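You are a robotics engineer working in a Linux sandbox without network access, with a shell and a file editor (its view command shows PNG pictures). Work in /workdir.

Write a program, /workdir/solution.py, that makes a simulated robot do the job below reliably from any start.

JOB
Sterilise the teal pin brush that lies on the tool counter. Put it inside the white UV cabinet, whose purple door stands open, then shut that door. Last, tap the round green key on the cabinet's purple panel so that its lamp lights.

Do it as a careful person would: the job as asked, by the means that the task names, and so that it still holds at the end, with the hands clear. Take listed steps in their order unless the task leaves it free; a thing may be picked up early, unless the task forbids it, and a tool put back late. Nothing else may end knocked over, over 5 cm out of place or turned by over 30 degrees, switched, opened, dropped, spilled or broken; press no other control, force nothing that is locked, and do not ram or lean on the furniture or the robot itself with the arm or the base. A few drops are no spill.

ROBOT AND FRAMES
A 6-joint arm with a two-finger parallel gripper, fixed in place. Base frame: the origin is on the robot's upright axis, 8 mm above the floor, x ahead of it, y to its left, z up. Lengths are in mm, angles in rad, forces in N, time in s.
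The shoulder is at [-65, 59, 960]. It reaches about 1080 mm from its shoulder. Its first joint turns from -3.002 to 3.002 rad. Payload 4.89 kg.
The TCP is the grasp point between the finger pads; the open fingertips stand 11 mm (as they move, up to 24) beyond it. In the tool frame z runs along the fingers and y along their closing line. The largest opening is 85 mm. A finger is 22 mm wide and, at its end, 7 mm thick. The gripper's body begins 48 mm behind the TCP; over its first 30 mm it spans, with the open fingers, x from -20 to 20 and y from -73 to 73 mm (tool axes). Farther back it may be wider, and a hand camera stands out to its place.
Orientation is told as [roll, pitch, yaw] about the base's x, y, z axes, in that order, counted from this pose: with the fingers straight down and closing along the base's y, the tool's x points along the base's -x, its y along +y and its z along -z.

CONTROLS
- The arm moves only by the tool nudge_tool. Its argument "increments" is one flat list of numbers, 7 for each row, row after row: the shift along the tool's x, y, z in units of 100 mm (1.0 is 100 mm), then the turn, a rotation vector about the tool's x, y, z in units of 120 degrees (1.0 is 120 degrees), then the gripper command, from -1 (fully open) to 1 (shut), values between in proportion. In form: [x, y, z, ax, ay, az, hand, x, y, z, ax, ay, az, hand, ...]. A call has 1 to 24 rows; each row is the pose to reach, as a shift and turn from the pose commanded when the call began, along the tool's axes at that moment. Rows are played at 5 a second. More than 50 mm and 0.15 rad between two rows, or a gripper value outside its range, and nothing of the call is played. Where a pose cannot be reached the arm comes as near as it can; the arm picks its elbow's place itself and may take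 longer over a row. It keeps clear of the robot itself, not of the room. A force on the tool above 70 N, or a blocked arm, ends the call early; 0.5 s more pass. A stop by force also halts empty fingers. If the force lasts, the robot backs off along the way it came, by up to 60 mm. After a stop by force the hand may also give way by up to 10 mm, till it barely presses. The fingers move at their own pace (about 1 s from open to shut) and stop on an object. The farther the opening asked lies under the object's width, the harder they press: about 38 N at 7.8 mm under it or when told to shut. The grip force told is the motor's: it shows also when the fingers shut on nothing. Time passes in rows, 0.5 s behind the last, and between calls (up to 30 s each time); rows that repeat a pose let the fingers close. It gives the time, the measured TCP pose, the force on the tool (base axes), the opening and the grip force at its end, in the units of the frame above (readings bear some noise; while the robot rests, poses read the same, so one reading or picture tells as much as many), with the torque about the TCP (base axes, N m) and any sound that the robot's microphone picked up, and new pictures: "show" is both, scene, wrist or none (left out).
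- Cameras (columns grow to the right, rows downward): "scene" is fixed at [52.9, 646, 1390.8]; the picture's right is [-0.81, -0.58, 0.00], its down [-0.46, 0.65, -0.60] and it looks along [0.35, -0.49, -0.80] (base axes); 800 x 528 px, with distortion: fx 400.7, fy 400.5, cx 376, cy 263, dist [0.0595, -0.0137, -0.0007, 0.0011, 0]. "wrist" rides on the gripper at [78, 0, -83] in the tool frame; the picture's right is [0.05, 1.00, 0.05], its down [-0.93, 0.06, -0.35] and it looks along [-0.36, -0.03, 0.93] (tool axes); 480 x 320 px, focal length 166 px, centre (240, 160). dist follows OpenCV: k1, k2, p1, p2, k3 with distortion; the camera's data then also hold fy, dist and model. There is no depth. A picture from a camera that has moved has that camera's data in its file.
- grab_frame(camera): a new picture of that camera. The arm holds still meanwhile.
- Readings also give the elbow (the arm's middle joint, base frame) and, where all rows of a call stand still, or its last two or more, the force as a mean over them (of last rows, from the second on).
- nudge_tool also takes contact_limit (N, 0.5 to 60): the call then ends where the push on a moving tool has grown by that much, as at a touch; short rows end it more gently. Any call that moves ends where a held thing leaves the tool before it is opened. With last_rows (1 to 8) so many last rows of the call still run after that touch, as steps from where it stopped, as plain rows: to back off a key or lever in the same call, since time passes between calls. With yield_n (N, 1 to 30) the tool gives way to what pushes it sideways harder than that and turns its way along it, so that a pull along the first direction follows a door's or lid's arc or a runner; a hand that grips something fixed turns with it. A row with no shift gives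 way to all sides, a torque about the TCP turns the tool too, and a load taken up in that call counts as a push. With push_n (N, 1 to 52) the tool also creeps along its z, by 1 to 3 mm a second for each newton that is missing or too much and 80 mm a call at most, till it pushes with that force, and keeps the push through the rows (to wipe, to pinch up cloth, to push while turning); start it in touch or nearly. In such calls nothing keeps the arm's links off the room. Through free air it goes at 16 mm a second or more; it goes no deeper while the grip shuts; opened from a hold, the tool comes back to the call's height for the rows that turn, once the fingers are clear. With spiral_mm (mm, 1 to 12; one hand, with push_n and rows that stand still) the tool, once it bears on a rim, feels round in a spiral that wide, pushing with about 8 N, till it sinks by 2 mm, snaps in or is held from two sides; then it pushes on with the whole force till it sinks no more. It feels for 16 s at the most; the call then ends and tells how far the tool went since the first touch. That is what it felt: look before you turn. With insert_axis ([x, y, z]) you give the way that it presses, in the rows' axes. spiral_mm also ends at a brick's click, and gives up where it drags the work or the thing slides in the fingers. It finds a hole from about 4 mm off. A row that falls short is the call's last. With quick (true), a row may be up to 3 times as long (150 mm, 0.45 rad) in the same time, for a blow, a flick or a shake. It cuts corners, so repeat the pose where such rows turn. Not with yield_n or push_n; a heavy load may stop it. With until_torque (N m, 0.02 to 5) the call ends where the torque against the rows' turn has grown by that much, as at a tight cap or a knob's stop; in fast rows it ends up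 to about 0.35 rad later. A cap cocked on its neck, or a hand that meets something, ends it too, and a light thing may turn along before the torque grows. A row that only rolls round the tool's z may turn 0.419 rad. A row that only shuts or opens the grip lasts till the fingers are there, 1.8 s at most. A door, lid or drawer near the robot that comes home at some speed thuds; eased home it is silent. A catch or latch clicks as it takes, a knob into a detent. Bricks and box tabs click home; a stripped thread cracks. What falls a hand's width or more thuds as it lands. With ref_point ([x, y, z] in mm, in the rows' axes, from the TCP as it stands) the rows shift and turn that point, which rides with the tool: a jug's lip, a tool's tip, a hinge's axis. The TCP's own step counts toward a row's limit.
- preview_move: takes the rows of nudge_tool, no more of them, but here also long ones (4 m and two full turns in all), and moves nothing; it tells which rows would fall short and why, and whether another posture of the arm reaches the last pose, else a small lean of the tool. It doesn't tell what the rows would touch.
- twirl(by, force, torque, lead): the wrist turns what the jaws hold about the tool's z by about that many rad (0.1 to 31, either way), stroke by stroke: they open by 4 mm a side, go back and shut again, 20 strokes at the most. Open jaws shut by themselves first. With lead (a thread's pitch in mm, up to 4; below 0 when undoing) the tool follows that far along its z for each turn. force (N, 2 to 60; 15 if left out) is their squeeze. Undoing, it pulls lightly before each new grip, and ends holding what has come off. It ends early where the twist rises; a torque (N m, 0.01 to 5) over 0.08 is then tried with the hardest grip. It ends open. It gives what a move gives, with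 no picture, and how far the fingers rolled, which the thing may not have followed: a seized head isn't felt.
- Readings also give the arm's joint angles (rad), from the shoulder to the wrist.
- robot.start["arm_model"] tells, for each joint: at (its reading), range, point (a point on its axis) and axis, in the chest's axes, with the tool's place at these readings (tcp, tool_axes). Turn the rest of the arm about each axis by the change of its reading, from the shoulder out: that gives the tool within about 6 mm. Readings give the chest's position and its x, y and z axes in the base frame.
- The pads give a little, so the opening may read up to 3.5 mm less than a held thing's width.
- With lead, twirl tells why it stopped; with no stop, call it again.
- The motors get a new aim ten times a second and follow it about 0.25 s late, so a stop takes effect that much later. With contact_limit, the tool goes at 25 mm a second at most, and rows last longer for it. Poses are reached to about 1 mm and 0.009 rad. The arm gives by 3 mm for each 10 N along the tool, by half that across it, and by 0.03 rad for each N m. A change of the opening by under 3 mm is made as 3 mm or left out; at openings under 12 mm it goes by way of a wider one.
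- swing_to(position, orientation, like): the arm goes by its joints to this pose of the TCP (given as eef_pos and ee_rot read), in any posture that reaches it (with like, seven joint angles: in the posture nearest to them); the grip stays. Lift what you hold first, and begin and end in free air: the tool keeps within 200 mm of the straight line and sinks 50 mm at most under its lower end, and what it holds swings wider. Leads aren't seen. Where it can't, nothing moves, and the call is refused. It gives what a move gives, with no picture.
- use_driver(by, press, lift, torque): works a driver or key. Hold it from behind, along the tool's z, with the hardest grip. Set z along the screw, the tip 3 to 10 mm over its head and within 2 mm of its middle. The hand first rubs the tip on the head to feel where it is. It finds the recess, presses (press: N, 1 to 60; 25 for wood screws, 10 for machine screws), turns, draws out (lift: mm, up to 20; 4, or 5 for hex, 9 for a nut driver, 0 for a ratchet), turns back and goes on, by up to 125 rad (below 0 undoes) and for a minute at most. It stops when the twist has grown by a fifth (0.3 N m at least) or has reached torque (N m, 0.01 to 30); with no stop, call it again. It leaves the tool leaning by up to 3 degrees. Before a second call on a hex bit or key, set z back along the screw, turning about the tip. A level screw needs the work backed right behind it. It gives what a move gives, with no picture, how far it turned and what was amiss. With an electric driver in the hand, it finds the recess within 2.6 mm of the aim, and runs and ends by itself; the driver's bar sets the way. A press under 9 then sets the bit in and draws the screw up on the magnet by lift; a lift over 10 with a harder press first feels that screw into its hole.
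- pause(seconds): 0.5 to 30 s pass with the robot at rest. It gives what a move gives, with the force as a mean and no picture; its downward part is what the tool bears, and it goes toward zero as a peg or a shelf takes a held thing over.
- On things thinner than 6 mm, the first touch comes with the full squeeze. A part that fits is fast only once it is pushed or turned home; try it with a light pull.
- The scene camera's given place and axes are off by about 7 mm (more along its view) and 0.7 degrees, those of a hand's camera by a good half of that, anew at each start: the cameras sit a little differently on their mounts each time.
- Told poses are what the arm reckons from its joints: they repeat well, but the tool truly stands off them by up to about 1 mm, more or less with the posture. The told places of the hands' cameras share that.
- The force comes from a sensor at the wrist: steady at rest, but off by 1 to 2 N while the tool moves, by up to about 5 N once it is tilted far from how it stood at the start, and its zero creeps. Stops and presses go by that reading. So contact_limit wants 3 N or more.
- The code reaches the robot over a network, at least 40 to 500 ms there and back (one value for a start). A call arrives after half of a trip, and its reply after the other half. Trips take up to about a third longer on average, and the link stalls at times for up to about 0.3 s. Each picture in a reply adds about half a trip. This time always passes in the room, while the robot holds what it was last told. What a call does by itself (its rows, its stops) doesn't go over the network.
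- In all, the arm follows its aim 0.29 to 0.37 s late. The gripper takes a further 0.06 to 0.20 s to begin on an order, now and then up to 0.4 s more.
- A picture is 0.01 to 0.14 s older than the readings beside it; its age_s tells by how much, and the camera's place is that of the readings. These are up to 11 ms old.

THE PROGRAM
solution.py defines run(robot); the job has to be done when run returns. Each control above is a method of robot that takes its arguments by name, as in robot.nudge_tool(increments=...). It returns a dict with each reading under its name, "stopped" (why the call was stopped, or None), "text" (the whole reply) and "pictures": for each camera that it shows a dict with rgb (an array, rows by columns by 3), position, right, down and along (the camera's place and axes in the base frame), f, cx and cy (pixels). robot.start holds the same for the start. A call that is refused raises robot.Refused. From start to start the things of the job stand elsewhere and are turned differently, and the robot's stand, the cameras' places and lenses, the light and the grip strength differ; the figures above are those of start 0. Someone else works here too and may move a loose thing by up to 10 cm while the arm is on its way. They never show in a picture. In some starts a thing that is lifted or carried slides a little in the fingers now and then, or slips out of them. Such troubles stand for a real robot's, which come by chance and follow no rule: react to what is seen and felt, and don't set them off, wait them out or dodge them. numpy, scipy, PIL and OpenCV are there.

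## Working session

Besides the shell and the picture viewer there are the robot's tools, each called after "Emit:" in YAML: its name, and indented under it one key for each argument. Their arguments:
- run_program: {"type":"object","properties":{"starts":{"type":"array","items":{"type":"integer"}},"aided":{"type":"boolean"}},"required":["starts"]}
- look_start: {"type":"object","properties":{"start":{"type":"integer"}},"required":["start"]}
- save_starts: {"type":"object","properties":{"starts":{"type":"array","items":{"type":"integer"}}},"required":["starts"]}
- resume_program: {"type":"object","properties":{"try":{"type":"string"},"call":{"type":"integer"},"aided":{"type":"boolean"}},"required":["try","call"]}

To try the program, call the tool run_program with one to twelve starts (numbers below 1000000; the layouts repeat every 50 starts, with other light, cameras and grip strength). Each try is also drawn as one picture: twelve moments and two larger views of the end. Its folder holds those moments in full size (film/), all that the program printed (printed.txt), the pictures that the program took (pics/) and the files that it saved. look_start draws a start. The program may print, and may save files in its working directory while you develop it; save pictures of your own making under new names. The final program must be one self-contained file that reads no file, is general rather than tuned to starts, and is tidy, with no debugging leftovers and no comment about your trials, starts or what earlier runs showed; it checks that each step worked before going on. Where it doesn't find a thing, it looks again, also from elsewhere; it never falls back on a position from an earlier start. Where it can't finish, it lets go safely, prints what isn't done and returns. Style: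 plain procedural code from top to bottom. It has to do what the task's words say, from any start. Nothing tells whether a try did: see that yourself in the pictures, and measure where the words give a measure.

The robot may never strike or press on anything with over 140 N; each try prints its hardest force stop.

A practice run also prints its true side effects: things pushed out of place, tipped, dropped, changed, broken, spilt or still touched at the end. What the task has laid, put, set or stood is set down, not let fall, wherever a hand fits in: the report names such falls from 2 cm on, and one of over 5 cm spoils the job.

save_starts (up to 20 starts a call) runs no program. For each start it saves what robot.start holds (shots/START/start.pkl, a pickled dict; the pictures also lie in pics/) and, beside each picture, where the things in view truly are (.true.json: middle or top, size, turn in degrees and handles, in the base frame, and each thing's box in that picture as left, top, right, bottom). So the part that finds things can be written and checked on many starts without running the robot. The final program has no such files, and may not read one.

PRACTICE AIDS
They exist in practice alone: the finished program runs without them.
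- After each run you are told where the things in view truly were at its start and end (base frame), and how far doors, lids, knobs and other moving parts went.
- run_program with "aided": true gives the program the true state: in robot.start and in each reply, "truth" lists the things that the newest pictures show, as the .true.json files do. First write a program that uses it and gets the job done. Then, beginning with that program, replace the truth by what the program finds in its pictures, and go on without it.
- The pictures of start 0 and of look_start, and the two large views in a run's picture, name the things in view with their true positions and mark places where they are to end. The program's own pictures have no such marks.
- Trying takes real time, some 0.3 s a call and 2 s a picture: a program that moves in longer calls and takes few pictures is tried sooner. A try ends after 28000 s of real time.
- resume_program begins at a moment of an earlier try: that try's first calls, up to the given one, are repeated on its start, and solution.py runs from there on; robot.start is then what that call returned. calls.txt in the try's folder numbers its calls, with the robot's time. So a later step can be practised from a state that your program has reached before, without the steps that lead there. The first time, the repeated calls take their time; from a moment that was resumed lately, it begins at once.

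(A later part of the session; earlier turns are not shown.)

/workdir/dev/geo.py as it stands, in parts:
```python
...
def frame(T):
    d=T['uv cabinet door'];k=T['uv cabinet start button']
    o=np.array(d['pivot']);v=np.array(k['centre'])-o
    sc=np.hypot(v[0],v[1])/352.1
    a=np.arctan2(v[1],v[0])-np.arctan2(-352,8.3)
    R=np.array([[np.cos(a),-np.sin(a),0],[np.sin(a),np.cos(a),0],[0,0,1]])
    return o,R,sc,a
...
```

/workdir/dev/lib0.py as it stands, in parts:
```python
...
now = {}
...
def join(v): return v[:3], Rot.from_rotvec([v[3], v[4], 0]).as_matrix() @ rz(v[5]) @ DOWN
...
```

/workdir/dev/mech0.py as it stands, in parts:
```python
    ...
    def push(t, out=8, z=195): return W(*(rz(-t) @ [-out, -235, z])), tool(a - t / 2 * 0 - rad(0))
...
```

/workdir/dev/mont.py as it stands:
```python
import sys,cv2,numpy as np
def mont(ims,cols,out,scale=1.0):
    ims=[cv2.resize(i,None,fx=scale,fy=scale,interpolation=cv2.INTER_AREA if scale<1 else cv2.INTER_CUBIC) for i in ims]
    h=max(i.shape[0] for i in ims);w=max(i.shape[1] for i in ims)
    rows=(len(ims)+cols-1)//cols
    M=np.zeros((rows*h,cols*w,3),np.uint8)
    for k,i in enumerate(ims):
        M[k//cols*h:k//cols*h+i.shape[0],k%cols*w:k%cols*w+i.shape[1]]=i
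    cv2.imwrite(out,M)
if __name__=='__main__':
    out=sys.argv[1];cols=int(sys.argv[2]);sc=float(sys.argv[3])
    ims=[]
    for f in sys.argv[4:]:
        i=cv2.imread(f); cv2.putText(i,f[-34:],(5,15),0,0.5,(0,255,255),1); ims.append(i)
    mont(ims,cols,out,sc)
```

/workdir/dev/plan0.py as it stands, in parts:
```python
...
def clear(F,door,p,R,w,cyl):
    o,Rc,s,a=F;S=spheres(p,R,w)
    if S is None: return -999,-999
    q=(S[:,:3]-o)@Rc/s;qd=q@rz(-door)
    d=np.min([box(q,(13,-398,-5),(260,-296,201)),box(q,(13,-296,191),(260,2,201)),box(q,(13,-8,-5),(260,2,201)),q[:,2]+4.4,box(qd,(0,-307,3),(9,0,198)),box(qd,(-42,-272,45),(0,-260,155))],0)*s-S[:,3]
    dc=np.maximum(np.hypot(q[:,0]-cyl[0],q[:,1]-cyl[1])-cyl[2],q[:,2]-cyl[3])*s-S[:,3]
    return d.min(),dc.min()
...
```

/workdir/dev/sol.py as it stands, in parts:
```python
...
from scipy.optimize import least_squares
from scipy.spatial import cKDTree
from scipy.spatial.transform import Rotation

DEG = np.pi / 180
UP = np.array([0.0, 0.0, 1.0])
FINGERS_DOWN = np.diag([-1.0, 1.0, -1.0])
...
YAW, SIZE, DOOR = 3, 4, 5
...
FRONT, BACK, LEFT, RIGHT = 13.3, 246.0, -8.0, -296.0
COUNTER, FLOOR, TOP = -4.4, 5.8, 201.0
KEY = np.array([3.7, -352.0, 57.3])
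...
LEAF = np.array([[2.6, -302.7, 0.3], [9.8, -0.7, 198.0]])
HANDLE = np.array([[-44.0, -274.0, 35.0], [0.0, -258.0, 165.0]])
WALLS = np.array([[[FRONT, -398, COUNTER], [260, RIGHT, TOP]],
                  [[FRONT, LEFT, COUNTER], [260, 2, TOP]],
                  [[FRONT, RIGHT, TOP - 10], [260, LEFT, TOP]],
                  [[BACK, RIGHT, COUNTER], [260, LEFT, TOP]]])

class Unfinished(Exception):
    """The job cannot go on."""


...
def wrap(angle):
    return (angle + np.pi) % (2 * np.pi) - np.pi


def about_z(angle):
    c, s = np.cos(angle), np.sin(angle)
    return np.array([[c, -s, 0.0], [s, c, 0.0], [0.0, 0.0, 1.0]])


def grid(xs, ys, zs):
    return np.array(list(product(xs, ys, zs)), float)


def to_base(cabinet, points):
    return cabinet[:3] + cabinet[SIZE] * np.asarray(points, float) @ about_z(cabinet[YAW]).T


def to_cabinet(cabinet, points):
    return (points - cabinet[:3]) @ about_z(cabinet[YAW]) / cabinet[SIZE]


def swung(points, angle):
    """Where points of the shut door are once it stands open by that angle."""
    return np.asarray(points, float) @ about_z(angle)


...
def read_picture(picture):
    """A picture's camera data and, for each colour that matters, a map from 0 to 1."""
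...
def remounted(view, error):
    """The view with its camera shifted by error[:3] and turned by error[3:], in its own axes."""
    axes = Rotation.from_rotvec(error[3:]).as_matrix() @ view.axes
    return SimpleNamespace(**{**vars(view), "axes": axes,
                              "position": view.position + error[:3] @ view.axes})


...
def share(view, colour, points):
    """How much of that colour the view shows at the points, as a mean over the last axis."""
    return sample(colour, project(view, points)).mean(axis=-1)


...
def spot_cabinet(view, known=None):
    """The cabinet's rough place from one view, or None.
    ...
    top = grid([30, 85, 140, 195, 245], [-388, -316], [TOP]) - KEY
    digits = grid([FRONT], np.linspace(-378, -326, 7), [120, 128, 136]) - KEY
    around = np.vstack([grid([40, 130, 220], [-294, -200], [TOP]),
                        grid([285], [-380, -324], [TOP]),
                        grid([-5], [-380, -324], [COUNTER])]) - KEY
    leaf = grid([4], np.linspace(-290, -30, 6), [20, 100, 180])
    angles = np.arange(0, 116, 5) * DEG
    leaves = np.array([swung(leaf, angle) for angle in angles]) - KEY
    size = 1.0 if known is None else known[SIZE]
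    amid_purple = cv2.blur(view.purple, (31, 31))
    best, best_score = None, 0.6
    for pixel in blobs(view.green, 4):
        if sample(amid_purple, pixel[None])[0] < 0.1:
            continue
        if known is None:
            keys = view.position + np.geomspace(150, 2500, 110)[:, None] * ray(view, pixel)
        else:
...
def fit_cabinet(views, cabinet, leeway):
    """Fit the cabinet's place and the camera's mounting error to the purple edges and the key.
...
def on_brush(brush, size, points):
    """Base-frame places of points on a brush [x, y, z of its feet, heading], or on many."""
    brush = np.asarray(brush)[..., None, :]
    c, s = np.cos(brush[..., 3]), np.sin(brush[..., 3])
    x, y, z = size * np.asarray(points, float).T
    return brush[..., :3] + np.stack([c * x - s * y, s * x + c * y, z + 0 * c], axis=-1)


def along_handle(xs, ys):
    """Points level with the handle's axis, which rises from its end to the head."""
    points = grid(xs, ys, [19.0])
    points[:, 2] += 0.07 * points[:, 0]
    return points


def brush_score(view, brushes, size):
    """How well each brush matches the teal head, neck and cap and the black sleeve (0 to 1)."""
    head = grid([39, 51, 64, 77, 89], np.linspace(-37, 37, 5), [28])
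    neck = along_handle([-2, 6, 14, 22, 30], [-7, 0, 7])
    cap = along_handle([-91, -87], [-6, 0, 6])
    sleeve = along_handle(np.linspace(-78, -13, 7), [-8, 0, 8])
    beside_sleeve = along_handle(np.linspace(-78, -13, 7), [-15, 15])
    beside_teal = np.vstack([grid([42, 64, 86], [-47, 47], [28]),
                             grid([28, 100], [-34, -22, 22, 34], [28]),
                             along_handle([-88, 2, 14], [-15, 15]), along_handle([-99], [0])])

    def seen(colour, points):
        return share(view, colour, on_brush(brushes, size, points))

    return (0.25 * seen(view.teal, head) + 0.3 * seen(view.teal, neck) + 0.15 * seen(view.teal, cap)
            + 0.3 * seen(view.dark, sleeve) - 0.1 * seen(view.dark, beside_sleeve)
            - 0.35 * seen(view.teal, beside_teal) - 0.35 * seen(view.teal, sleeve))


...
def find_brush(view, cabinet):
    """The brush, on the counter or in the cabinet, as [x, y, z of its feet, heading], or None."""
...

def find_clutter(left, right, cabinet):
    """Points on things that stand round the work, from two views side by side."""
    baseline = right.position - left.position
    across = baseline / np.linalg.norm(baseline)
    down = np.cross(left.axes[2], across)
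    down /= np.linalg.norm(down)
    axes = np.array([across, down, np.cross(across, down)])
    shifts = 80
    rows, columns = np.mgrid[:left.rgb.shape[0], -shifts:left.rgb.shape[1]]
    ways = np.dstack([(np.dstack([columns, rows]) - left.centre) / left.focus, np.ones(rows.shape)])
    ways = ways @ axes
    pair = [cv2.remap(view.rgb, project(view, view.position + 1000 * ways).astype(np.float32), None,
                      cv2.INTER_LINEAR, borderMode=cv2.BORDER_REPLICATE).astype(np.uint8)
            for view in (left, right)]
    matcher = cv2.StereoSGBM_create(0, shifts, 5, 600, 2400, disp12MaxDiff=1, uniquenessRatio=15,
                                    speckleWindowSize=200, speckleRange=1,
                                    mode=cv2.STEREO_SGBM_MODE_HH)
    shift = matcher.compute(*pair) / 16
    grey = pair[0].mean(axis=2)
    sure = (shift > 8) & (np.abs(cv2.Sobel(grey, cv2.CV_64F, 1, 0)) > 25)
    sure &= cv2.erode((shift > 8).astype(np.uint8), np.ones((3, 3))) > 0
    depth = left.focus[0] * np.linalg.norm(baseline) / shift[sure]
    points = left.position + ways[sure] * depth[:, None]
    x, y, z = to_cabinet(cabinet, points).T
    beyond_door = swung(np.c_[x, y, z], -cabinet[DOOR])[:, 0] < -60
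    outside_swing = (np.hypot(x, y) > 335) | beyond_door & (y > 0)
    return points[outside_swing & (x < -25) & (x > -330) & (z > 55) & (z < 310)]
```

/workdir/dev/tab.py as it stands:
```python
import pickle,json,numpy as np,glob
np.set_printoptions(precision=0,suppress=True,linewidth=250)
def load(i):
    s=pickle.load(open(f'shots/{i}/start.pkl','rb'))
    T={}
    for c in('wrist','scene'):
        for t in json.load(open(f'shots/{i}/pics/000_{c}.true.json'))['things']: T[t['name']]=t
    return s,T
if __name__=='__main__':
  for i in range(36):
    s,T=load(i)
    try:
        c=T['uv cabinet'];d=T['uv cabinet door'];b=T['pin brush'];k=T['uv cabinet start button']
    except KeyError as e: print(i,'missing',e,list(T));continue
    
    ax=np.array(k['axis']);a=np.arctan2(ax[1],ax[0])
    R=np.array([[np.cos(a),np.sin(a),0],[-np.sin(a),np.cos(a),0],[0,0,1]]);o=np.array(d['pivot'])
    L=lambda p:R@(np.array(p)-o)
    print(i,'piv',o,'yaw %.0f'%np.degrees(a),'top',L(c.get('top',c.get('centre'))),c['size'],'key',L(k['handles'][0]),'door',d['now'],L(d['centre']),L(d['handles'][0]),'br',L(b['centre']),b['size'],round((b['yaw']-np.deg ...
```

View /workdir/dev/m1.png

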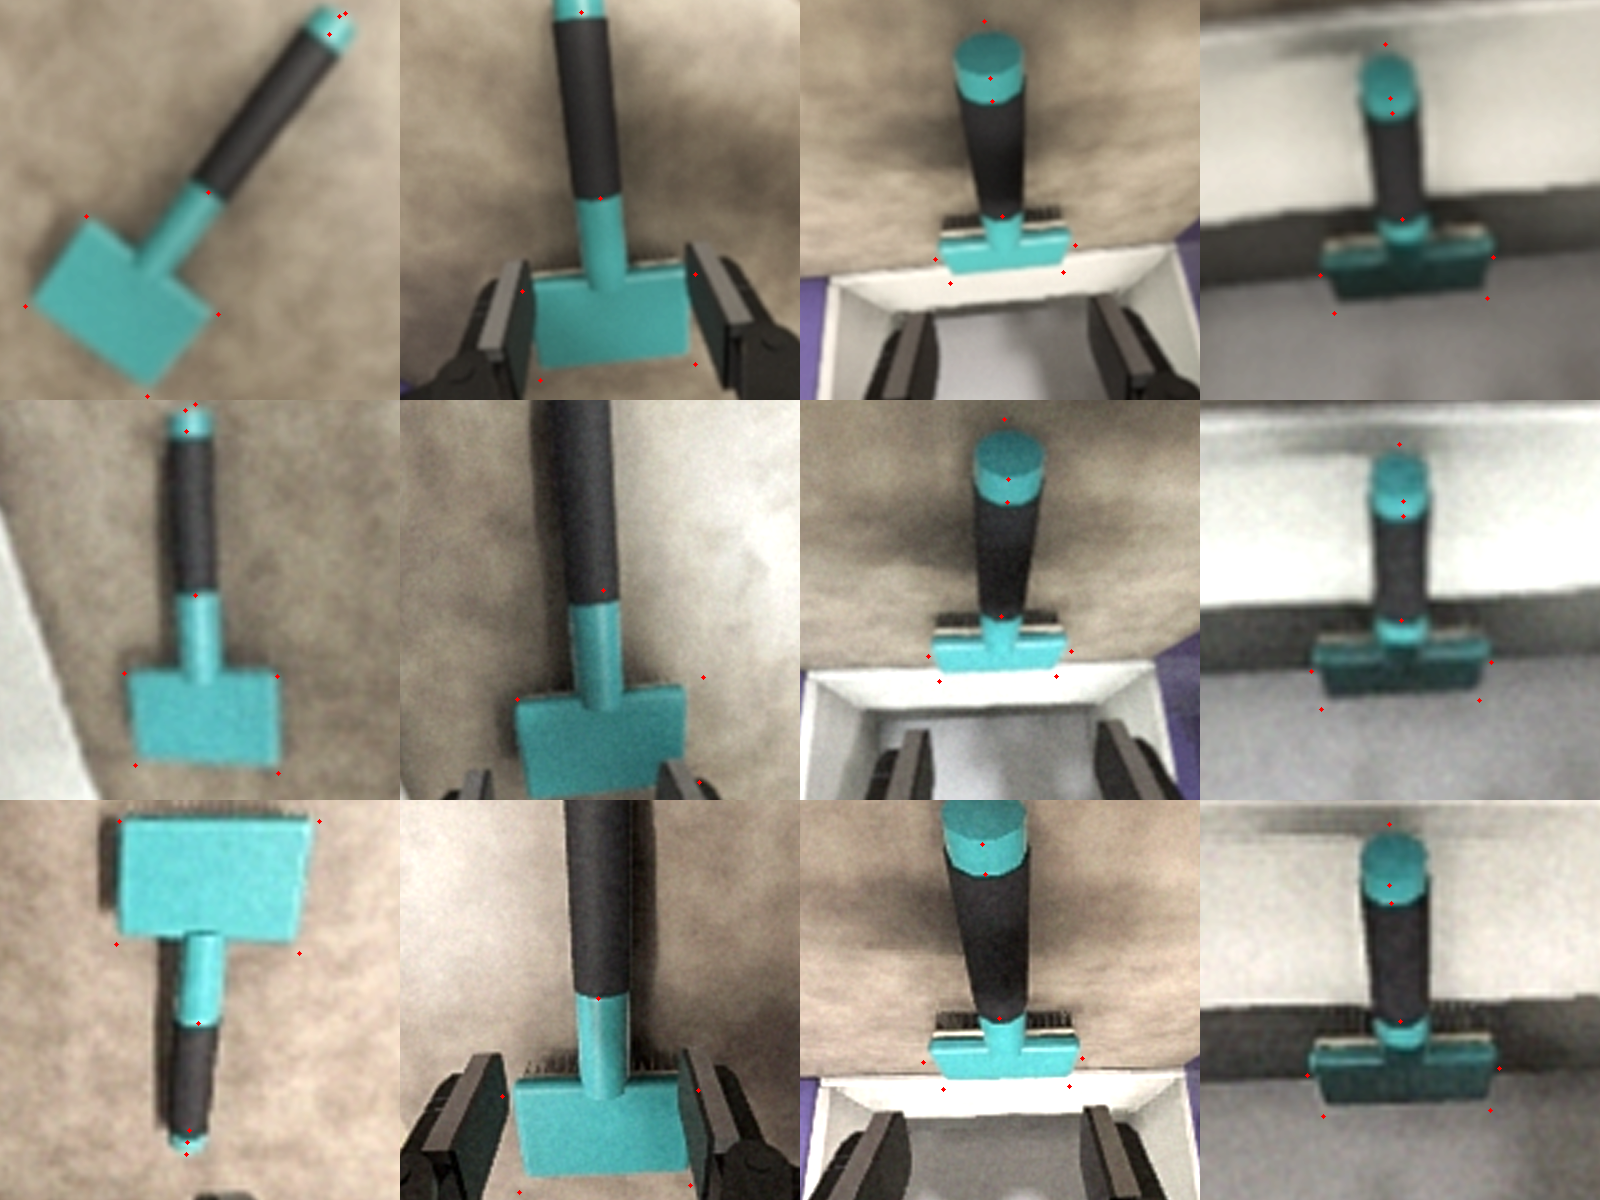

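```bash
cd /workdir && python3 - <<'E'
s=open('src/d_brush.py').read()
s=s.replace('''    """Points level with the handle's axis, which rises from its end to the head."""
    points = grid(xs, ys, [19.0])
    points[:, 2] += 0.07 * points[:, 0]
''','''    """Points on the round handle's upper side, or beside it level with its rising axis."""
    points = grid(xs, ys, [19.0])
    points[:, 2] += 0.07 * points[:, 0] + np.sqrt(np.maximum(10 ** 2 - points[:, 1] ** 2, 0))
''')
s=s.replace('''along_handle([-88, 2, 14], [-15, 15]), along_handle([-99], [0])])''','''along_handle([-88, 2, 14], [-15, 15]), [[-99, 0, 6]]])''')
open('src/d_brush.py','w').write(s)
E
cat src/[a-d]_*.py > dev/sol.py; sed -i '/^from mont/,$d' dev/t3.py; python3 dev/t3.py
```

```text
2 A 0 2 0d s0.92 | pre 0 -1 0d s0.79 | after 0 -1 1d s0.88 | pre -1 0 0d s0.87 | inside 3 -0 0d s0.75
12 A 2 -0 0d s0.91 | pre -0 0 1d s0.92 | after 0 -0 1d s0.92 | pre -1 1 0d s0.86 | inside -1 -1 1d s0.63
15 A -0 2 0d s0.83 | pre 2 0 0d s0.87 | after -0 -2 -0d s0.82 | pre 2 -1 0d s0.82 | inside -0 -1 -1d s0.72
18 A 2 -1 0d s0.73 | pre 6 -4 -1d s0.89 | after 1 -0 0d s0.90 | pre 4 -0 -0d s0.85 | inside 3 -1 0d s0.65
19 A 3 1 0d s0.84 | pre 1 0 -1d s0.90 | after 1 0 1d s0.89 | pre -0 -1 0d s0.86 | inside 4 0 0d s0.73
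22 A 0 2 0d s0.81 | pre -1 1 -0d s0.90 | after 1 -1 1d s0.88 | pre 5 0 0d s0.87 | inside 3 1 -0d s0.74
24 A 1 -1 0d s0.91 | pre 0 -0 0d s0.94 | after 1 -2 1d s0.96 | pre 2 -1 0d s0.87 | inside 3 -0 0d s0.76
27 A 1 0 0d s0.87 | pre 0 -0 -1d s0.94 | after 1 -1 0d s0.88 | pre 2 -1 0d s0.81 | inside 1 -1 -1d s0.89
4 A 3 -0 0d s0.71 | pre 1 -1 0d s0.90 | after 2 -0 1d s0.91 | pre 4 -0 0d s0.85 | inside 3 0 1d s0.71
```

```bash
cd /workdir && python3 - <<'E'
s=open('src/a_head.py').read()
s=s.replace("from scipy.spatial import cKDTree\n","from scipy.spatial.distance import cdist\n")
s=s.replace('''

class Unfinished''','''
# Gripper openings, and the room that is wanted round the arm.
OPEN, AJAR, SHUT = 85, 44, 0
AMPLE = 12

# Vantages for the hand camera in the cabinet's frame: the TCP, its yaw and its tilt.
OVERVIEW = [-130, -220, 345], 0, 10 * DEG
FROM_RIGHT = [-160, -300, 330], 75 * DEG, 15 * DEG
FROM_LEFT = [-150, -170, 320], -75 * DEG, 15 * DEG
FROM_FRONT = [-110, -200, 230], -15 * DEG, 45 * DEG
INTO_CABINET = [-70, -150, 130], 0, 25 * DEG


class Unfinished''')
open('src/a_head.py','w').write(s)
s=open('src/c_see.py').read()
s=s.replace("size = 1.0 if known is None","size = 0.96 if known is None")
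open('src/c_see.py','w').write(s)
s=open('src/d_brush.py').read()
s=s.replace('''    baseline = right.position - left.position
''','''    left, right = sorted((first, second), key=lambda view: view.position @ first.axes[0])
    baseline = right.position - left.position
''').replace("def find_clutter(left, right, cabinet):","def find_clutter(first, second, cabinet):")
s=s.replace('''    return points[outside_swing & (x < -25) & (x > -330) & (z > 55) & (z < 310)]
''','''    points = points[outside_swing & (x < -25) & (x > -330) & (z > 55) & (z < 310)]
    cells, counts = np.unique(np.round(points / 14), axis=0, return_counts=True)
    return 14 * cells[counts >= 3]
''')
open('src/d_brush.py','w').write(s)
E
cat > src/e_arm.py <<'E'


# ---------------------------------------------------------------- poses and the room they leave

def tool_axes(pose):
    """The tool's axes as columns. A pose is [x, y, z, lean about x, lean about y, yaw]."""
    return Rotation.from_rotvec([*pose[3:5], 0]).as_matrix() @ about_z(pose[5]) @ FINGERS_DOWN


def posture(pose):
    """The arm at a pose: its joints' places from hand to elbow, its roll and its spare reach."""
    across, _, along = tool_axes(pose).T
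    wrist = pose[:3] - 242 * along
    x, y, _ = wrist - ARM_ROOT
    radius = np.hypot(x, y)
    outward, sideways, _ = about_z(np.arctan2(y, x) - np.arcsin(134 / max(radius, 134))).T
    link = np.cross(along, sideways)
    link /= np.linalg.norm(link)
    bend = wrist - 100 * link
    forearm_end = bend - 127 * sideways
    span = np.linalg.norm(forearm_end - ARM_ROOT)
    lean = (np.arctan2((forearm_end - ARM_ROOT) @ outward, forearm_end[2] - ARM_ROOT[2])
            - np.arccos(np.clip((425 ** 2 + span ** 2 - 392 ** 2) / (2 * 425 * span), -1, 1)))
    elbow = ARM_ROOT + 425 * (np.sin(lean) * outward + np.cos(lean) * UP)
    return SimpleNamespace(joints=np.array([pose[:3] - 115 * along, wrist, bend, forearm_end, elbow]),
                           roll=np.arctan2(np.cross(across, link) @ along, -across @ link),
                           spare=min(805 - span, span - 200, radius - 165))


def make_pose(position, yaw, tilt=0.0, towards=0.0):
    """The fingers tilted from straight down towards a heading.

    The yaw is wound as the wrist has to roll, so that no way between two poses crosses its limit.
    """
    pose = np.r_[position, tilt * np.sin(towards), -tilt * np.cos(towards), yaw]
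    wound = np.arctan2(position[1], position[0]) - posture(pose).roll
    pose[5] = wound + wrap(yaw - wound)
    return pose


def cabinet_pose(cabinet, point, yaw=0.0, tilt=0.0, towards=0.0):
    return make_pose(to_base(cabinet, point), cabinet[YAW] + yaw, tilt, cabinet[YAW] + towards)


def shifted(pose, shift):
    return pose + np.r_[shift, 0, 0, 0]


def within_reach(pose):
    """The pose, moved towards the robot or away from it as little as the arm's reach asks for."""
    outward = (pose[:3] - ARM_ROOT) * [1, 1, 0]
    for distance in sorted(range(-300, 151, 10), key=abs):
        moved = shifted(pose, distance * outward / np.linalg.norm(outward))
        if posture(moved).spare > 30:
            return moved
    return pose


def in_steps(poses, step=40, turn=0.12):
    """The way from the first pose through the others, in steps no longer than these."""
    path = []
    for start, end in zip(poses, poses[1:]):
        change = end - start
        count = int(max(np.linalg.norm(change[:3]) / step, np.linalg.norm(change[3:]) / turn)) + 1
        path.extend(np.linspace(start, end, count + 1)[1:])
    return path


def cabinet_gaps(cabinet, points):
    """How far each point is from the cabinet's walls, its door and the door's handle."""
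    local = to_cabinet(cabinet, points)
    to_door = swung(local, -cabinet[DOOR])
    beyond = np.array([np.maximum(low - at, at - high) for at, (low, high)
                       in [(local, wall) for wall in WALLS] + [(to_door, LEAF), (to_door, HANDLE)]])
    return cabinet[SIZE] * np.linalg.norm(np.maximum(beyond, 0), axis=-1).min(axis=0)


def room(job, pose, opening):
    """The least room that the arm has at a pose, counting its reach and its roll too.

    Shut fingertips are left out, since they are there to touch things.
    """
    arm = posture(pose)
    hand = [[-42, 0, -92, 17], [-42, 0, -113, 17], [85, 0, -95, 21]]
    for side in (-1, 1):
        hand += [[0, side * 50, -65, 22], [0, side * (opening / 2 + 16), -32, 16]]
        if opening > SHUT:
            hand.append([0, side * (opening / 2 + 2), 4, 12])
    hand = np.array(hand)
    links = np.linspace(arm.joints[:-1], arm.joints[1:], 9).reshape(-1, 3)
    centres = np.vstack([pose[:3] + hand[:, :3] @ tool_axes(pose).T, links])
    radii = np.r_[hand[:, 3], np.tile([40, 52, 52, 45], 9)]
    over_counter = centres[:, 2] - to_base(job.cabinet, [0, 0, COUNTER])[2]
    to_clutter = np.hypot(cdist(centres[:, :2], job.clutter[:, :2]),
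                          np.maximum(centres[:, 2:] - job.clutter[:, 2], 0)).min(axis=1, initial=999)
    return min((cabinet_gaps(job.cabinet, centres) - radii).min(), (over_counter - radii).min(),
               (to_clutter - radii).min() / 4 + 5, arm.spare, 200 * (3 - abs(arm.roll)))


# ---------------------------------------------------------------- moving

def tool_pose(job):
    """The measured pose."""
    axes = Rotation.from_euler("xyz", job.now["ee_rot"]).as_matrix() @ FINGERS_DOWN
    x, y, z = axes[:, 2]
    position = np.array(job.now["eef_pos"], float)
    tilt, towards = np.arctan2(np.hypot(x, y), -z), np.arctan2(y, x)
    cos, sin, _ = axes[:, 0] @ tool_axes(make_pose(position, 0, tilt, towards))
    return make_pose(position, np.arctan2(-sin, cos), tilt, towards)


def as_rows(job, poses, opening):
    here = tool_pose(job)
    axes = tool_axes(here)
    rows = [np.r_[(pose[:3] - here[:3]) @ axes / 100,
                  Rotation.from_matrix(axes.T @ tool_axes(pose)).as_rotvec() / (120 * DEG),
                  1 - 2 * opening / OPEN] for pose in poses]
    return np.concatenate(rows).tolist()


def play(job, poses, opening, **limits):
    """One call with a row for each pose; tells whether it ran to its end."""
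    job.now = job.robot.nudge_tool(increments=as_rows(job, poses, opening), **limits)
    job.clicked |= "click" in str(job.now.get("heard"))
    return not job.now["stopped"]


def move(job, goals, opening, step=40, **limits):
    """Go straight from goal to goal; tells whether nothing stopped the arm."""
    path = in_steps([tool_pose(job), *goals], step)
    return all(play(job, path[i:i + 24], opening, **limits) for i in range(0, len(path), 24))


def set_fingers(job, opening):
    play(job, [tool_pose(job)] * 5, opening)


def travel(job, goal, opening):
    """Go through free air to a pose: straight, or by a detour where that leaves more room."""
    here = tool_pose(job)
    routes = [[goal]]
    for height in (150, 250, 350):
        hub = np.r_[to_base(job.cabinet, [-140, -180, height]), (here[3:] + goal[3:]) / 2]
        rise, sink = (within_reach(shifted(end, max(hub[2] - end[2], 0) * UP)) for end in (here, goal))
        routes += [[rise, sink, goal], [rise, within_reach(hub), sink, goal]]

    def cost(route):
        return sum(1 + max(AMPLE - room(job, pose, opening), 0) ** 2 / 10
                   for pose in in_steps([here, *route], 25))

    if not move(job, min(routes, key=cost), opening):
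        raise Unfinished("the arm was stopped on its way")


def choose(job, options, path_of, opening, least=0):
    """The option whose path leaves most room for its cost, or None where none has the least room.

    options holds pairs of a cost and an option.
    """
    best, best_score = None, -np.inf
    for cost, option in sorted(options, key=lambda pair: pair[0]):
        if AMPLE - cost <= best_score:
            break
        path = path_of(*option)
        left = min(AMPLE, *(room(job, pose, opening) for pose in path))
        if left > least and left - cost > best_score:
            best, best_score = option, left - cost
    return best
E
cat > src/f_job.py <<'E'


# ---------------------------------------------------------------- looking round

def take_picture(job, camera):
    return read_picture(job.robot.grab_frame(camera=camera)["pictures"][camera])


def look(job, vantage=None):
    """The hand camera's view from a vantage, or from where it is."""
    if vantage is not None:
        travel(job, within_reach(cabinet_pose(job.cabinet, *vantage)), OPEN)
    return remounted(take_picture(job, "wrist"), job.mount)


def look_twice(job, vantage):
    """Two views side by side."""
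    first = look(job, vantage)
    across = first.axes[0] * [45, 45, 0]
    beside = [shifted(tool_pose(job), side * across) for side in (-1, 1)]
    move(job, [max(beside, key=lambda pose: posture(pose).spare)], OPEN)
    return [first, look(job)]


def measure_cabinet(job, rough):
    """Go over the cabinet's rough place and measure it and its surroundings; tells if that worked."""
    here, above = tool_pose(job), within_reach(shifted(cabinet_pose(rough, *OVERVIEW), 20 * UP))
    if not move(job, [within_reach(shifted(here, max(above[2] - here[2], 0) * UP)), above], OPEN):
        raise Unfinished("the arm was stopped on its way")
    job.cabinet = spot_cabinet(look(job))
    if job.cabinet is None:
        return False
    pairs = [look_twice(job, OVERVIEW), look_twice(job, FROM_RIGHT)]
    views = [pairs[0][0], *pairs[1], look(job, FROM_LEFT), look(job, FROM_FRONT)]
    job.cabinet, mount = fit_cabinet(views, job.cabinet,
                                     np.r_[50, 50, 50, 0.1, 0.1, 0.2, 3, 3, 6, [0.4 * DEG] * 3])
    if job.cabinet is None:
        return False
    job.mount = mount
    job.clutter = np.vstack([find_clutter(*(remounted(view, mount) for view in pair), job.cabinet)
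                             for pair in pairs])
    return True


def survey(job):
    """Find and measure the cabinet. Where no camera shows it, the raised hand looks round."""
    start = tool_pose(job)
    bearing = np.arctan2(start[1], start[0])
    lookouts = [make_pose(about_z(bearing + swing) @ [470, 0, start[2] + 130], bearing + swing + roll,
                          15 * DEG, bearing + swing)
                for swing, roll in product((0, -0.5, 0.5, -1, 1), (0, -1.2, 1.2))]
    for lookout in [None, *lookouts]:
        if lookout is not None:
            here = tool_pose(job)
            rise = within_reach(shifted(here, max(lookout[2] - here[2], 0) * UP))
            if not move(job, [rise, lookout], OPEN):
                raise Unfinished("the arm was stopped on its way")
        for camera in ("scene", "wrist"):
            rough = spot_cabinet(take_picture(job, camera))
            if rough is not None and measure_cabinet(job, rough):
                return
    raise Unfinished("the UV cabinet was not found")


def overlook(job):
    """Look from above and bring the places of the cabinet and its door up to date."""
    view = look(job, OVERVIEW)
    leeway = np.r_[5, 5, 1e-3, 0.02, 1e-6, 0.2, [1e-6] * 6]
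    cabinet, _ = fit_cabinet([view], job.cabinet, leeway)
    if cabinet is None:
        job.mount = np.zeros(6)
        survey(job)
        return look(job, OVERVIEW)
    job.cabinet = cabinet
    return view


def locate_brush(job):
    """Find the brush from above; if it isn't seen or is in the cabinet's shade, from elsewhere."""
    brush = find_brush(overlook(job), job.cabinet)
    if brush is not None and brush_depths(job, brush).max() < FRONT + 30:
        return brush
    for vantage in (INTO_CABINET, FROM_FRONT, FROM_RIGHT, FROM_LEFT):
        brush = find_brush(look(job, vantage), job.cabinet)
        if brush is not None:
            return brush
    raise Unfinished("the brush was not found")


# ---------------------------------------------------------------- the brush

def brush_outline(job, brush):
    return on_brush(brush, job.cabinet[SIZE], np.vstack([grid([-93], [-10, 10], [20]),
                                                         grid([35, 93], [-41, 41], [20])]))


def brush_depths(job, brush):
    return to_cabinet(job.cabinet, brush_outline(job, brush))[:, 0]


def holding(job, brush, grip):
    """The pose in which the hand holds the brush.

    A grip is the place along the handle, and the tool's yaw, tilt and way of tilt on the brush.
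    """
    along, yaw, tilt, towards = grip
    position = on_brush(brush, job.cabinet[SIZE], [[along, 0, 0]])[0] + 27 * UP
    return make_pose(position, brush[3] + yaw, tilt, brush[3] + towards)


def in_lane(job, lane, depth, height):
    """The brush head first on a lane into the cabinet, given by its y at the front and heading."""
    y, heading = lane
    point = about_z(heading) @ [depth, 0, height] + [FRONT, y, 0]
    return np.r_[to_base(job.cabinet, point), job.cabinet[YAW] + heading]


def way_in(job, lane, brush=None):
    """The brush's places from where it lies, over the sill, to just above the cabinet's floor."""
    depth = 93 + (17 + 10 * abs(np.sin(lane[1]))) / np.cos(lane[1])
    entry, sill, end = (in_lane(job, lane, *place) for place
                        in [(-135, FLOOR + 12), (-30, FLOOR + 12), (depth, FLOOR + 6)])
    if brush is None:
        brush = in_lane(job, lane, -135, COUNTER)
    brush = np.r_[brush[:3], end[3] + wrap(brush[3] - end[3])]
    lifted = np.r_[brush[:2], entry[2], brush[3]]
    if brush_depths(job, brush).max() > FRONT:
        return [brush, *np.linspace(lifted, end, 5)]
    return [brush, *np.linspace(lifted, entry, 4), *np.linspace(sill, end, 4)]


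def way_round(brush, goal, extra_turn):
    """The brush's places as it is lifted, taken to the goal and turned there."""
    turn = wrap(goal[3] - brush[3]) + extra_turn
    lift = np.array([0, 0, 14, 0])
    arrived = np.r_[goal[:3], brush[3]] + lift
    turned = arrived + [0, 0, 0, turn]
    return [brush, brush + lift, *np.linspace(arrived, turned, int(abs(turn) / 0.22) + 2),
            turned - lift / 2]


def choose_lane(job):
    """The lane into the cabinet, and the tilted grip on the handle's end to go along it with."""
    options = []
    for y, heading, tilt in product(range(-212, -91, 30), range(-30, 31, 10), (45, 38, 52)):
        lane = y, heading * DEG
        way = np.array(way_in(job, lane))
        if (cabinet_gaps(job.cabinet, brush_outline(job, way)).min() > 15
                and cabinet_gaps(job.cabinet, way[0, :3]) > 115 * job.cabinet[SIZE]):
            cost = abs(y + 152) / 100 + abs(heading) / 25 + abs(tilt - 45) / 5
            options.append((cost, (lane, (-66, 0, tilt * DEG, 0))))
    chosen = choose(job, options,
                    lambda lane, grip: [holding(job, at, grip) for at in way_in(job, lane)], AJAR)
    if chosen is None:
        raise Unfinished("the hand has no free way into the cabinet")
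    return chosen


def plan_carry(job, brush):
    """A grip and a way for the brush: into the cabinet, or first to lie head first before it."""
    lane, end_grip = choose_lane(job)
    staged = in_lane(job, lane, -135, COUNTER)
    askew = abs(wrap(brush[3] - staged[3]))
    ready = (brush_depths(job, brush).max() > FRONT
             or np.linalg.norm(brush[:2] - staged[:2]) < 25 and askew < 10 * DEG)

    def path_of(grip, way):
        return [holding(job, at, grip) for at in way]

    direct = end_grip, way_in(job, lane, brush)
    if askew < 40 * DEG and choose(job, [(0, direct)], path_of, AJAR, 0 if ready else AMPLE - 3):
        return direct
    leans = [(0, 0), *product([15], range(0, 360, 45)), *product([30, 45], (0, 180))]
    options = [(abs(along + 18) / 30 + yaw / 900 + tilt / 15 + min(abs(extra) / 20, 1.5),
                ((along, yaw * DEG, tilt * DEG, towards * DEG), way_round(brush, staged, extra * DEG)))
               for along, yaw, (tilt, towards), extra
               in product((-18, 10, -45, -70), (0, 180), leans, (0, -25, 25, -360, 360))]
    chosen = choose(job, options, path_of, AJAR)
    if chosen is None:
        raise Unfinished("the hand has no room to take the brush")
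    return chosen


def standoff(job, pose):
    """A pose above a grasp, drawn back from the cabinet where the grasp is near or in it."""
    back = np.clip(to_cabinet(job.cabinet, pose[:3])[0] + 130, 0, 180)
    return shifted(pose, 80 * UP - back * tool_axes(pose)[:, 2] * [1, 1, 0])


def holds_handle(job):
    return 14 < job.now["width"] < 29


def take_brush(job, grasp):
    """Feel down to the surface astride the handle and shut the fingers; tells if they hold it."""
    if not move(job, [shifted(grasp, 8 * UP)], AJAR, contact_limit=5):
        return False
    if not move(job, [shifted(grasp, -14 * UP)], AJAR, step=3, contact_limit=4):
        grasp = shifted(grasp, (job.now["eef_pos"][2] + 4.5 - grasp[2]) * UP)
    move(job, [grasp], AJAR)
    set_fingers(job, SHUT)
    return holds_handle(job)


def let_go(job):
    """Lower what the hand holds till it rests, open the fingers and draw back."""
    if holds_handle(job):
        move(job, [shifted(tool_pose(job), -35 * UP)], SHUT, step=2.5, contact_limit=4)
    set_fingers(job, AJAR)
    move(job, [standoff(job, tool_pose(job))], AJAR, step=20)


def put_brush_inside(job):
    """Carry the brush till it is seen to lie wholly inside, wherever it slips or is moved to."""
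    for _ in range(14):
        brush = locate_brush(job)
        if brush_depths(job, brush).min() > FRONT + 7:
            return
        grip, way = plan_carry(job, brush)
        travel(job, standoff(job, holding(job, brush, grip)), AJAR)
        seen = find_brush(look(job), job.cabinet)
        if seen is None or np.abs(brush_outline(job, seen) - brush_outline(job, brush)).max() > 14:
            continue
        grasp = holding(job, seen, grip)
        if take_brush(job, grasp):
            felt = (job.now["eef_pos"][2] - grasp[2]) * UP
            move(job, [shifted(holding(job, at, grip), felt) for at in way[1:]], SHUT, step=20,
                 contact_limit=7)
        let_go(job)
    raise Unfinished("the brush could not be brought in")


# ---------------------------------------------------------------- the door and the key

def push_door(job, force):
    """Swing the door home with the fingertips behind its upper edge, pressing with that force."""
    angle = max(job.cabinet[DOOR], 0)

    def behind(radius, yaw, angle, gap):
        return cabinet_pose(job.cabinet, swung([-gap, -radius, 194], angle), yaw)

    options = [(abs(radius - 235) / 40 + abs(yaw) / 90, (radius, yaw * DEG))
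               for radius, yaw in product((235, 200, 165), range(-90, 91, 30))]
    chosen = choose(job, options, lambda *option: [behind(*option, at, 28)
                                                   for at in np.linspace(angle, 0, 9)], SHUT)
    if chosen is None:
        raise Unfinished("the hand has no room behind the door")
    start = behind(*chosen, angle, 30)
    travel(job, shifted(start, 55 * UP), AJAR)
    set_fingers(job, SHUT)
    arc = [behind(*chosen, at, 11) for at in np.linspace(angle, min(angle, 4 * DEG), 12)]
    if move(job, [start], SHUT, contact_limit=5) and move(job, arc, SHUT, contact_limit=force + 1):
        move(job, [behind(*chosen, 0, -2)], SHUT, step=2.5, contact_limit=force)
    x, y, _ = to_cabinet(job.cabinet, tool_pose(job)[:3])
    job.cabinet[DOOR] = np.clip(np.arctan2(-x, -y) - 10 / chosen[0], 0, angle)
    away = behind(*chosen, job.cabinet[DOOR], 30)
    move(job, [shifted(away, 10 * UP), shifted(away, 60 * UP)], SHUT)


def shut_door(job):
    """Push till the door is seen shut and its catch has clicked or has had a firmer push."""
    job.clicked = False
    overlook(job)
    for force in (4, 8, 13, 20):
        push_door(job, force)
        overlook(job)
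        if job.cabinet[DOOR] < 1.5 * DEG and (job.clicked or force > 10):
            return
    raise Unfinished("the door did not stay shut")


def tap_key(job, force):
    """Press the key straight in with the fingertips' edge, up to that force, and draw back."""
    inward = about_z(job.cabinet[YAW])[:, 0]

    def at_key(tilt, towards, roll, depth):
        pose = cabinet_pose(job.cabinet, KEY, towards + roll, tilt, towards)
        axes = tool_axes(pose)
        return shifted(pose, depth * inward - axes @ (np.clip(5 * inward @ axes, -1, 1) * [11, 7, 24]))

    options = [(abs(tilt - 42) / 10 + abs(towards) / 30 + abs(roll) / 40,
                (tilt * DEG, towards * DEG, roll * DEG))
               for tilt, towards, roll in product((30, 36, 42, 50, 60), range(-45, 46, 15),
                                                  range(-60, 61, 30))]
    chosen = choose(job, options, lambda *option: [at_key(*option, depth) for depth in (-35, 6)], SHUT)
    if chosen is None:
        raise Unfinished("the hand has no room before the key")
    travel(job, shifted(at_key(*chosen, -35), 20 * UP), AJAR)
    set_fingers(job, SHUT)
    if move(job, [at_key(*chosen, -12)], SHUT, contact_limit=5):
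        press = [at_key(*chosen, depth) for depth in [*range(-10, 15, 2), -10]]
        play(job, press, SHUT, contact_limit=force, last_rows=1)
    move(job, [shifted(at_key(*chosen, -35), 20 * UP)], SHUT)


def door_glow(job, view):
    leaf = grid([LEAF[0, 0]], np.linspace(-240, -60, 10), np.linspace(30, 150, 7))
    return share(view, view.blueness, to_base(job.cabinet, leaf))


def light_lamp(job):
    """Tap the key till the lamp's glow shows through the door."""
    unlit = door_glow(job, look(job, OVERVIEW))
    for force in (6, 10, 16):
        tap_key(job, force)
        if door_glow(job, look(job, OVERVIEW)) > 1.4 * unlit:
            return
        shut_door(job)
    raise Unfinished("the lamp did not light")


def run(robot):
    job = SimpleNamespace(robot=robot, now=robot.start, clicked=False, cabinet=None,
                          mount=np.zeros(6), clutter=np.zeros((0, 3)))
    to_do = ["put the brush inside", "shut the door", "light the lamp"]
    try:
        survey(job)
        for step in (put_brush_inside, shut_door, light_lamp):
            step(job)
            to_do.pop(0)
        print("Done: the brush is inside, the door is shut and the lamp is lit.")
    except (Unfinished, robot.Refused) as reason:
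        print(f"Not done: {', '.join(to_do)} ({reason}).")
        if holds_handle(job):
            let_go(job)
E
sed -i 's/^FINGERS_DOWN = .*/&\nARM_ROOT = np.array([60.0, 0.0, 960.0])/' src/a_head.py
cat src/[a-f]_*.py > dev/sol.py; wc -l dev/sol.py; python3 -c "
import sys;sys.path.insert(0,'dev');import sol"; python3 - <<'E'
import pickle
s=pickle.load(open('/workdir/shots/0/start.pkl','rb'));print(s['arm_model'])
E
```

```text
857 dev/sol.py
{'at': [1.13272, -0.17383, 0.0, 1.95634, 1.7832, 1.57184, 1.13185], 'range': [[-2.96706, 2.96706], [-1.65806, 1.95477], [0.0, 0.0], [0.03491, 2.86234], [-1.15192, 4.76475], [-2.96706, 2.96706], [-3.05433, 3.05433]], 'point': [[60.0, 0.0, 0.0], [-65.0, 58.5, 0.0], [-65.0, 58.5, 0.0], [22.5, -63.6, 418.6], [185.1, 283.5, 336.3], [70.1, 337.3, 336.3], [112.6, 427.9, 236.3]], 'axis': [[0.0, 0.0, 1.0], [-0.9056, 0.4242, 0.0], [0.0, 0.0, 0.0], [-0.9056, 0.4242, 0.0], [0.9056, -0.4242, 0.0], [-0.4242, -0.9056, -0.0009], [0.0014, 0.0003, -1.0]], 'slides': [False, False, False, False, False, False, False], 'tcp': [112.8, 428.0, 94.3], 'tool_axes': [[-1.0, -0.0008, -0.0014], [-0.0008, 1.0, 0.0003], [0.0014, 0.0003, -1.0]]}
```

```bash
cd /workdir && cat > dev/t4.py <<'E'
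from geo import load,frame
import time,sys
import sol
from sol import *
np.set_printoptions(precision=2)
old=sol.choose;rec=[]
class Stop(Exception): pass
def ch(job,options,path_of,opening,least=0):
    t=time.time();c=old(job,options,path_of,opening,least)
    rec.append((c,None if c is None else min(room(job,p,opening) for p in path_of(*c)),time.time()-t));return c
sol.choose=ch
def stop(*a): raise Stop
sol.travel=stop
for i in range(36):
    s,T=load(i);o,R,sc,a=frame(T);true=np.r_[o,a,sc,T['uv cabinet door']['now']*DEG]
    job=SimpleNamespace(now=s,cabinet=true,clutter=np.zeros((0,3)))
    if i==29: job.clutter=to_base(true,[[-227+31*np.cos(t),-375+31*np.sin(t),200] for t in np.arange(0,6.3,.4)])
    p=tool_pose(job);A=posture(p)
    e=[np.abs(tool_axes(p)-Rotation.from_euler('xyz',s['ee_rot']).as_matrix()@FINGERS_DOWN).max(),A.roll-s['joint angles'][6],np.linalg.norm(A.joints[-1]-s['elbow'])]
    b=T['pin brush'];brush=np.r_[b['centre'][:2],o[2]+COUNTER*sc,b['yaw']*DEG]
    out=[f'{i} chk {e[0]:.0e} {e[1]:.2f} {e[2]:.0f}']
    try:
        rec.clear();g,w=plan_carry(job,brush);(l,gg),r,t=rec[0]
        out.append('lane %d %.0f %.0f r%.0f %.1fs'%(l[0],l[1]/DEG,gg[2]/DEG,r,t))
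        out.append('grip %d %.0f %.0f %.0f turn %.0f r%.0f %.1fs'%(g[0],g[1]/DEG,g[2]/DEG,g[3]/DEG,(w[-1][3]-w[0][3])/DEG,*rec[-1][1:]))
    except Unfinished as x: out.append(str(x))
    for f in(push_door,tap_key):
        try: f(job,4)
        except Stop: out.append('%s r%.0f'%(np.array(rec[-1][0]),rec[-1][1]))
        except Unfinished as x: out.append(str(x))
        job.cabinet[5]=0
    out.append(str([round(np.linalg.norm(within_reach(cabinet_pose(true,*v))-cabinet_pose(true,*v))) for v in(OVERVIEW,FROM_RIGHT,FROM_LEFT,FROM_FRONT,INTO_CABINET)]))
    print(' | '.join(out))
E
python3 dev/t4.py
```

```text
Traceback (most recent call last):
  File "/workdir/dev/t4.py", line 23, in <module>
    rec.clear();g,w=plan_carry(job,brush);(l,gg),r,t=rec[0]
                    ~~~~~~~~~~^^^^^^^^^^^
  File "/workdir/dev/sol.py", line 693, in plan_carry
    lane, end_grip = choose_lane(job)
                     ~~~~~~~~~~~^^^^^
  File "/workdir/dev/sol.py", line 685, in choose_lane
    lambda lane, grip: [holding(job, at, grip) for at in way_in(job, lane)], AJAR)
                                                                             ^^^^
NameError: name 'AJAR' is not defined
```

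```bash
cd /workdir && tail -5 src/a_head.py; echo ----; head -8 src/b_geo.py; cat >> src/a_head.py <<'E'

# Gripper openings, and the room that is wanted round the arm.
OPEN, AJAR, SHUT = 85, 44, 0
AMPLE = 12

# Vantages for the hand camera in the cabinet's frame: the TCP, its yaw and its tilt.
OVERVIEW = [-130, -220, 345], 0, 10 * DEG
FROM_RIGHT = [-160, -300, 330], 75 * DEG, 15 * DEG
FROM_LEFT = [-150, -170, 320], -75 * DEG, 15 * DEG
FROM_FRONT = [-110, -200, 230], -15 * DEG, 45 * DEG
INTO_CABINET = [-70, -150, 130], 0, 25 * DEG
E
cat src/[a-f]_*.py > dev/sol.py; python3 dev/t4.py
```

```text
HANDLE = np.array([[-44.0, -274.0, 35.0], [0.0, -258.0, 165.0]])
WALLS = np.array([[[FRONT, -398, COUNTER], [260, RIGHT, TOP]],
                  [[FRONT, LEFT, COUNTER], [260, 2, TOP]],
                  [[FRONT, RIGHT, TOP - 10], [260, LEFT, TOP]],
                  [[BACK, RIGHT, COUNTER], [260, LEFT, TOP]]])
----


class Unfinished(Exception):
    """The job cannot go on."""


# ---------------------------------------------------------------- frames

0 chk 2e-19 -0.00 8 | lane -152 0 45 r11 0.0s | grip -66 0 45 0 turn 14 r11 0.0s | [235.   0.] r12 | [0.73 0.26 0.  ] r23 | [0, 0, 0, 0, 0]
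1 chk 0e+00 -0.00 7 | lane -152 0 45 r12 0.0s | grip -18 0 0 0 turn -137 r11 0.0s | [235.   0.] r12 | [0.73 0.26 0.  ] r27 | [0, 0, 0, 0, 0]
2 chk 0e+00 -0.00 7 | lane -152 0 45 r12 0.0s | grip -18 0 0 0 turn -148 r11 0.0s | [235.   0.] r12 | [0.73 0.26 0.  ] r28 | [0, 0, 0, 0, 0]
3 chk 1e-16 0.00 7 | lane -152 0 45 r12 0.0s | grip -18 0 0 0 turn 119 r11 0.0s | [235.   0.] r12 | [0.73 0.26 0.  ] r24 | [0, 0, 0, 0, 0]
4 chk 1e-16 0.00 7 | lane -152 0 45 r12 0.0s | grip -66 0 45 0 turn -37 r12 0.0s | [235.   0.] r12 | [0.73 0.26 0.  ] r28 | [0, 0, 0, 0, 0]
5 chk 0e+00 -0.00 7 | lane -152 0 45 r12 0.0s | grip -18 0 0 0 turn 67 r11 0.0s | [235.   0.] r12 | [0.73 0.26 0.  ] r28 | [0, 0, 0, 0, 0]
6 chk 0e+00 -0.00 7 | lane -152 0 45 r12 0.0s | grip -18 180 0 0 turn -166 r11 0.1s | [235.   0.] r12 | [0.73 0.26 0.  ] r25 | [0, 0, 0, 0, 0]
7 chk 0e+00 0.00 7 | lane -152 0 45 r12 0.0s | grip -18 0 0 0 turn -4 r11 0.0s | [235.   0.] r12 | [0.73 0.26 0.  ] r27 | [0, 0, 0, 0, 0]
8 chk 1e-16 0.00 7 | lane -152 0 45 r12 0.0s | grip -18 0 0 0 turn -147 r11 0.0s | [235.   0.] r12 | [0.73 0.26 0.  ] r24 | [0, 0, 0, 0, 0]
9 chk 0e+00 -0.00 7 | lane -152 0 45 r12 0.0s | grip -18 0 0 0 turn 146 r11 0.0s | [235.   0.] r12 | [0.73 0.26 0.  ] r24 | [0, 0, 0, 0, 0]
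10 chk 6e-17 0.00 7 | lane -152 0 45 r12 0.0s | grip -18 0 0 0 turn -26 r11 0.0s | [235.   0.] r12 | [0.73 0.26 0.  ] r24 | [0, 0, 0, 0, 0]
11 chk 4e-19 -0.00 7 | lane -152 0 45 r12 0.0s | grip -18 0 0 0 turn -89 r11 0.0s | [235.   0.] r12 | [0.73 0.26 0.  ] r24 | [0, 0, 0, 0, 0]
12 chk 0e+00 -0.00 7 | lane -122 -10 45 r12 0.0s | grip -18 0 0 0 turn -78 r11 0.0s | [235.   0.] r12 | [0.73 0.26 0.  ] r24 | [0, 0, 0, 0, 0]
13 chk 3e-16 0.00 7 | lane -152 0 45 r12 0.0s | grip -18 0 0 0 turn -109 r11 0.0s | [235.   0.] r12 | [0.73 0.26 0.  ] r24 | [0, 0, 0, 0, 0]
14 chk 4e-19 0.00 7 | lane -152 0 45 r12 0.0s | grip -18 0 0 0 turn -20 r11 0.0s | [235.   0.] r12 | [0.73 0.26 0.  ] r27 | [0, 0, 0, 0, 0]
15 chk 3e-16 0.00 7 | lane -152 0 45 r10 0.0s | grip -18 0 0 0 turn 161 r11 0.0s | [235.   0.] r12 | [0.73 0.26 0.  ] r23 | [0, 0, 0, 0, 0]
16 chk 0e+00 -0.00 7 | lane -152 0 45 r12 0.0s | grip -18 0 0 0 turn 53 r11 0.0s | [235.   0.] r12 | [0.73 0.26 0.  ] r28 | [0, 0, 0, 0, 0]
17 chk 3e-16 -0.00 7 | lane -152 0 45 r12 0.0s | grip -18 0 0 0 turn 82 r11 0.0s | [235.   0.] r12 | [0.73 0.26 0.  ] r26 | [0, 0, 0, 0, 0]
18 chk 2e-16 -0.00 7 | lane -152 0 45 r12 0.0s | grip -18 0 0 0 turn -80 r11 0.0s | [235.   0.] r12 | [0.73 0.26 0.  ] r25 | [0, 0, 0, 0, 0]
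19 chk 0e+00 0.00 8 | lane -152 0 45 r12 0.0s | grip -18 0 0 0 turn 66 r11 0.0s | [235.   0.] r12 | [0.73 0.26 0.  ] r28 | [0, 0, 0, 0, 0]
20 chk 1e-16 0.00 8 | lane -152 0 45 r12 0.0s | grip -18 0 0 0 turn -71 r11 0.0s | [235.   0.] r12 | [0.73 0.26 0.  ] r25 | [0, 0, 0, 0, 0]
21 chk 0e+00 -0.00 7 | lane -152 0 45 r12 0.0s | grip -18 0 0 0 turn 89 r11 0.0s | [235.   0.] r12 | [0.73 0.26 0.  ] r27 | [0, 0, 0, 0, 0]
22 chk 4e-19 -0.00 7 | lane -152 0 45 r12 0.0s | grip -18 0 0 0 turn 101 r11 0.0s | [235.   0.] r12 | [0.73 0.26 0.  ] r28 | [0, 0, 0, 0, 0]
23 chk 4e-19 0.00 7 | lane -152 0 45 r11 0.0s | grip -18 180 0 0 turn -160 r11 0.1s | [235.   0.] r12 | [0.73 0.26 0.  ] r23 | [0, 0, 0, 0, 0]
24 chk 0e+00 0.00 7 | lane -152 0 45 r12 0.0s | grip -18 0 0 0 turn -65 r11 0.0s | [235.   0.] r12 | [0.73 0.26 0.  ] r24 | [0, 0, 0, 0, 0]
25 chk 4e-19 -0.00 6 | lane -152 0 45 r12 0.0s | grip -18 0 0 0 turn 57 r11 0.0s | [235.   0.] r12 | [0.73 0.26 0.  ] r25 | [0, 0, 0, 0, 0]
26 chk 4e-16 0.00 7 | lane -152 0 45 r12 0.0s | grip -18 0 0 0 turn -86 r11 0.0s | [235.   0.] r12 | [0.73 0.26 0.  ] r27 | [0, 0, 0, 0, 0]
27 chk 1e-16 -0.00 7 | lane -152 0 45 r11 0.0s | grip -18 0 0 0 turn 108 r11 0.0s | [235.   0.] r12 | [0.73 0.26 0.  ] r23 | [0, 0, 0, 0, 0]
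28 chk 1e-16 0.00 7 | lane -152 0 45 r12 0.0s | grip -18 0 0 0 turn 133 r11 0.0s | [235.   0.] r12 | [0.73 0.26 0.  ] r27 | [0, 0, 0, 0, 0]
29 chk 2e-16 0.00 7 | lane -152 0 45 r12 0.0s | grip -18 0 0 0 turn 45 r11 0.0s | [235.   0.] r12 | [0.52 0.52 0.  ] r12 | [0, 0, 0, 0, 0]
30 chk 1e-16 0.00 7 | lane -152 0 45 r12 0.0s | grip -66 0 45 0 turn 34 r12 0.0s | [235.   0.] r12 | [0.73 0.26 0.  ] r26 | [0, 0, 0, 0, 0]
31 chk 1e-16 -0.00 7 | lane -152 0 45 r12 0.0s | grip -66 0 45 0 turn -6 r12 0.0s | [235.   0.] r12 | [0.73 0.26 0.  ] r24 | [0, 0, 0, 0, 0]
32 chk 0e+00 -0.00 7 | lane -152 0 45 r12 0.0s | grip -66 0 45 0 turn -33 r12 0.0s | [235.   0.] r12 | [0.73 0.26 0.  ] r24 | [0, 0, 0, 0, 0]
33 chk 4e-19 0.00 7 | lane -152 0 45 r12 0.0s | grip -18 0 0 0 turn -107 r11 0.0s | [235.   0.] r12 | [0.73 0.26 0.  ] r28 | [0, 0, 0, 0, 0]
34 chk 3e-16 0.00 7 | lane -152 0 45 r12 0.0s | grip -18 0 0 0 turn -94 r11 0.0s | [235.   0.] r12 | [0.73 0.26 0.  ] r24 | [0, 0, 0, 0, 0]
35 chk 0e+00 -0.00 7 | lane -152 0 45 r12 0.0s | grip -18 0 0 0 turn -141 r11 0.0s | [235.   0.] r12 | [0.73 0.26 0.  ] r27 | [0, 0, 0, 0, 0]
```

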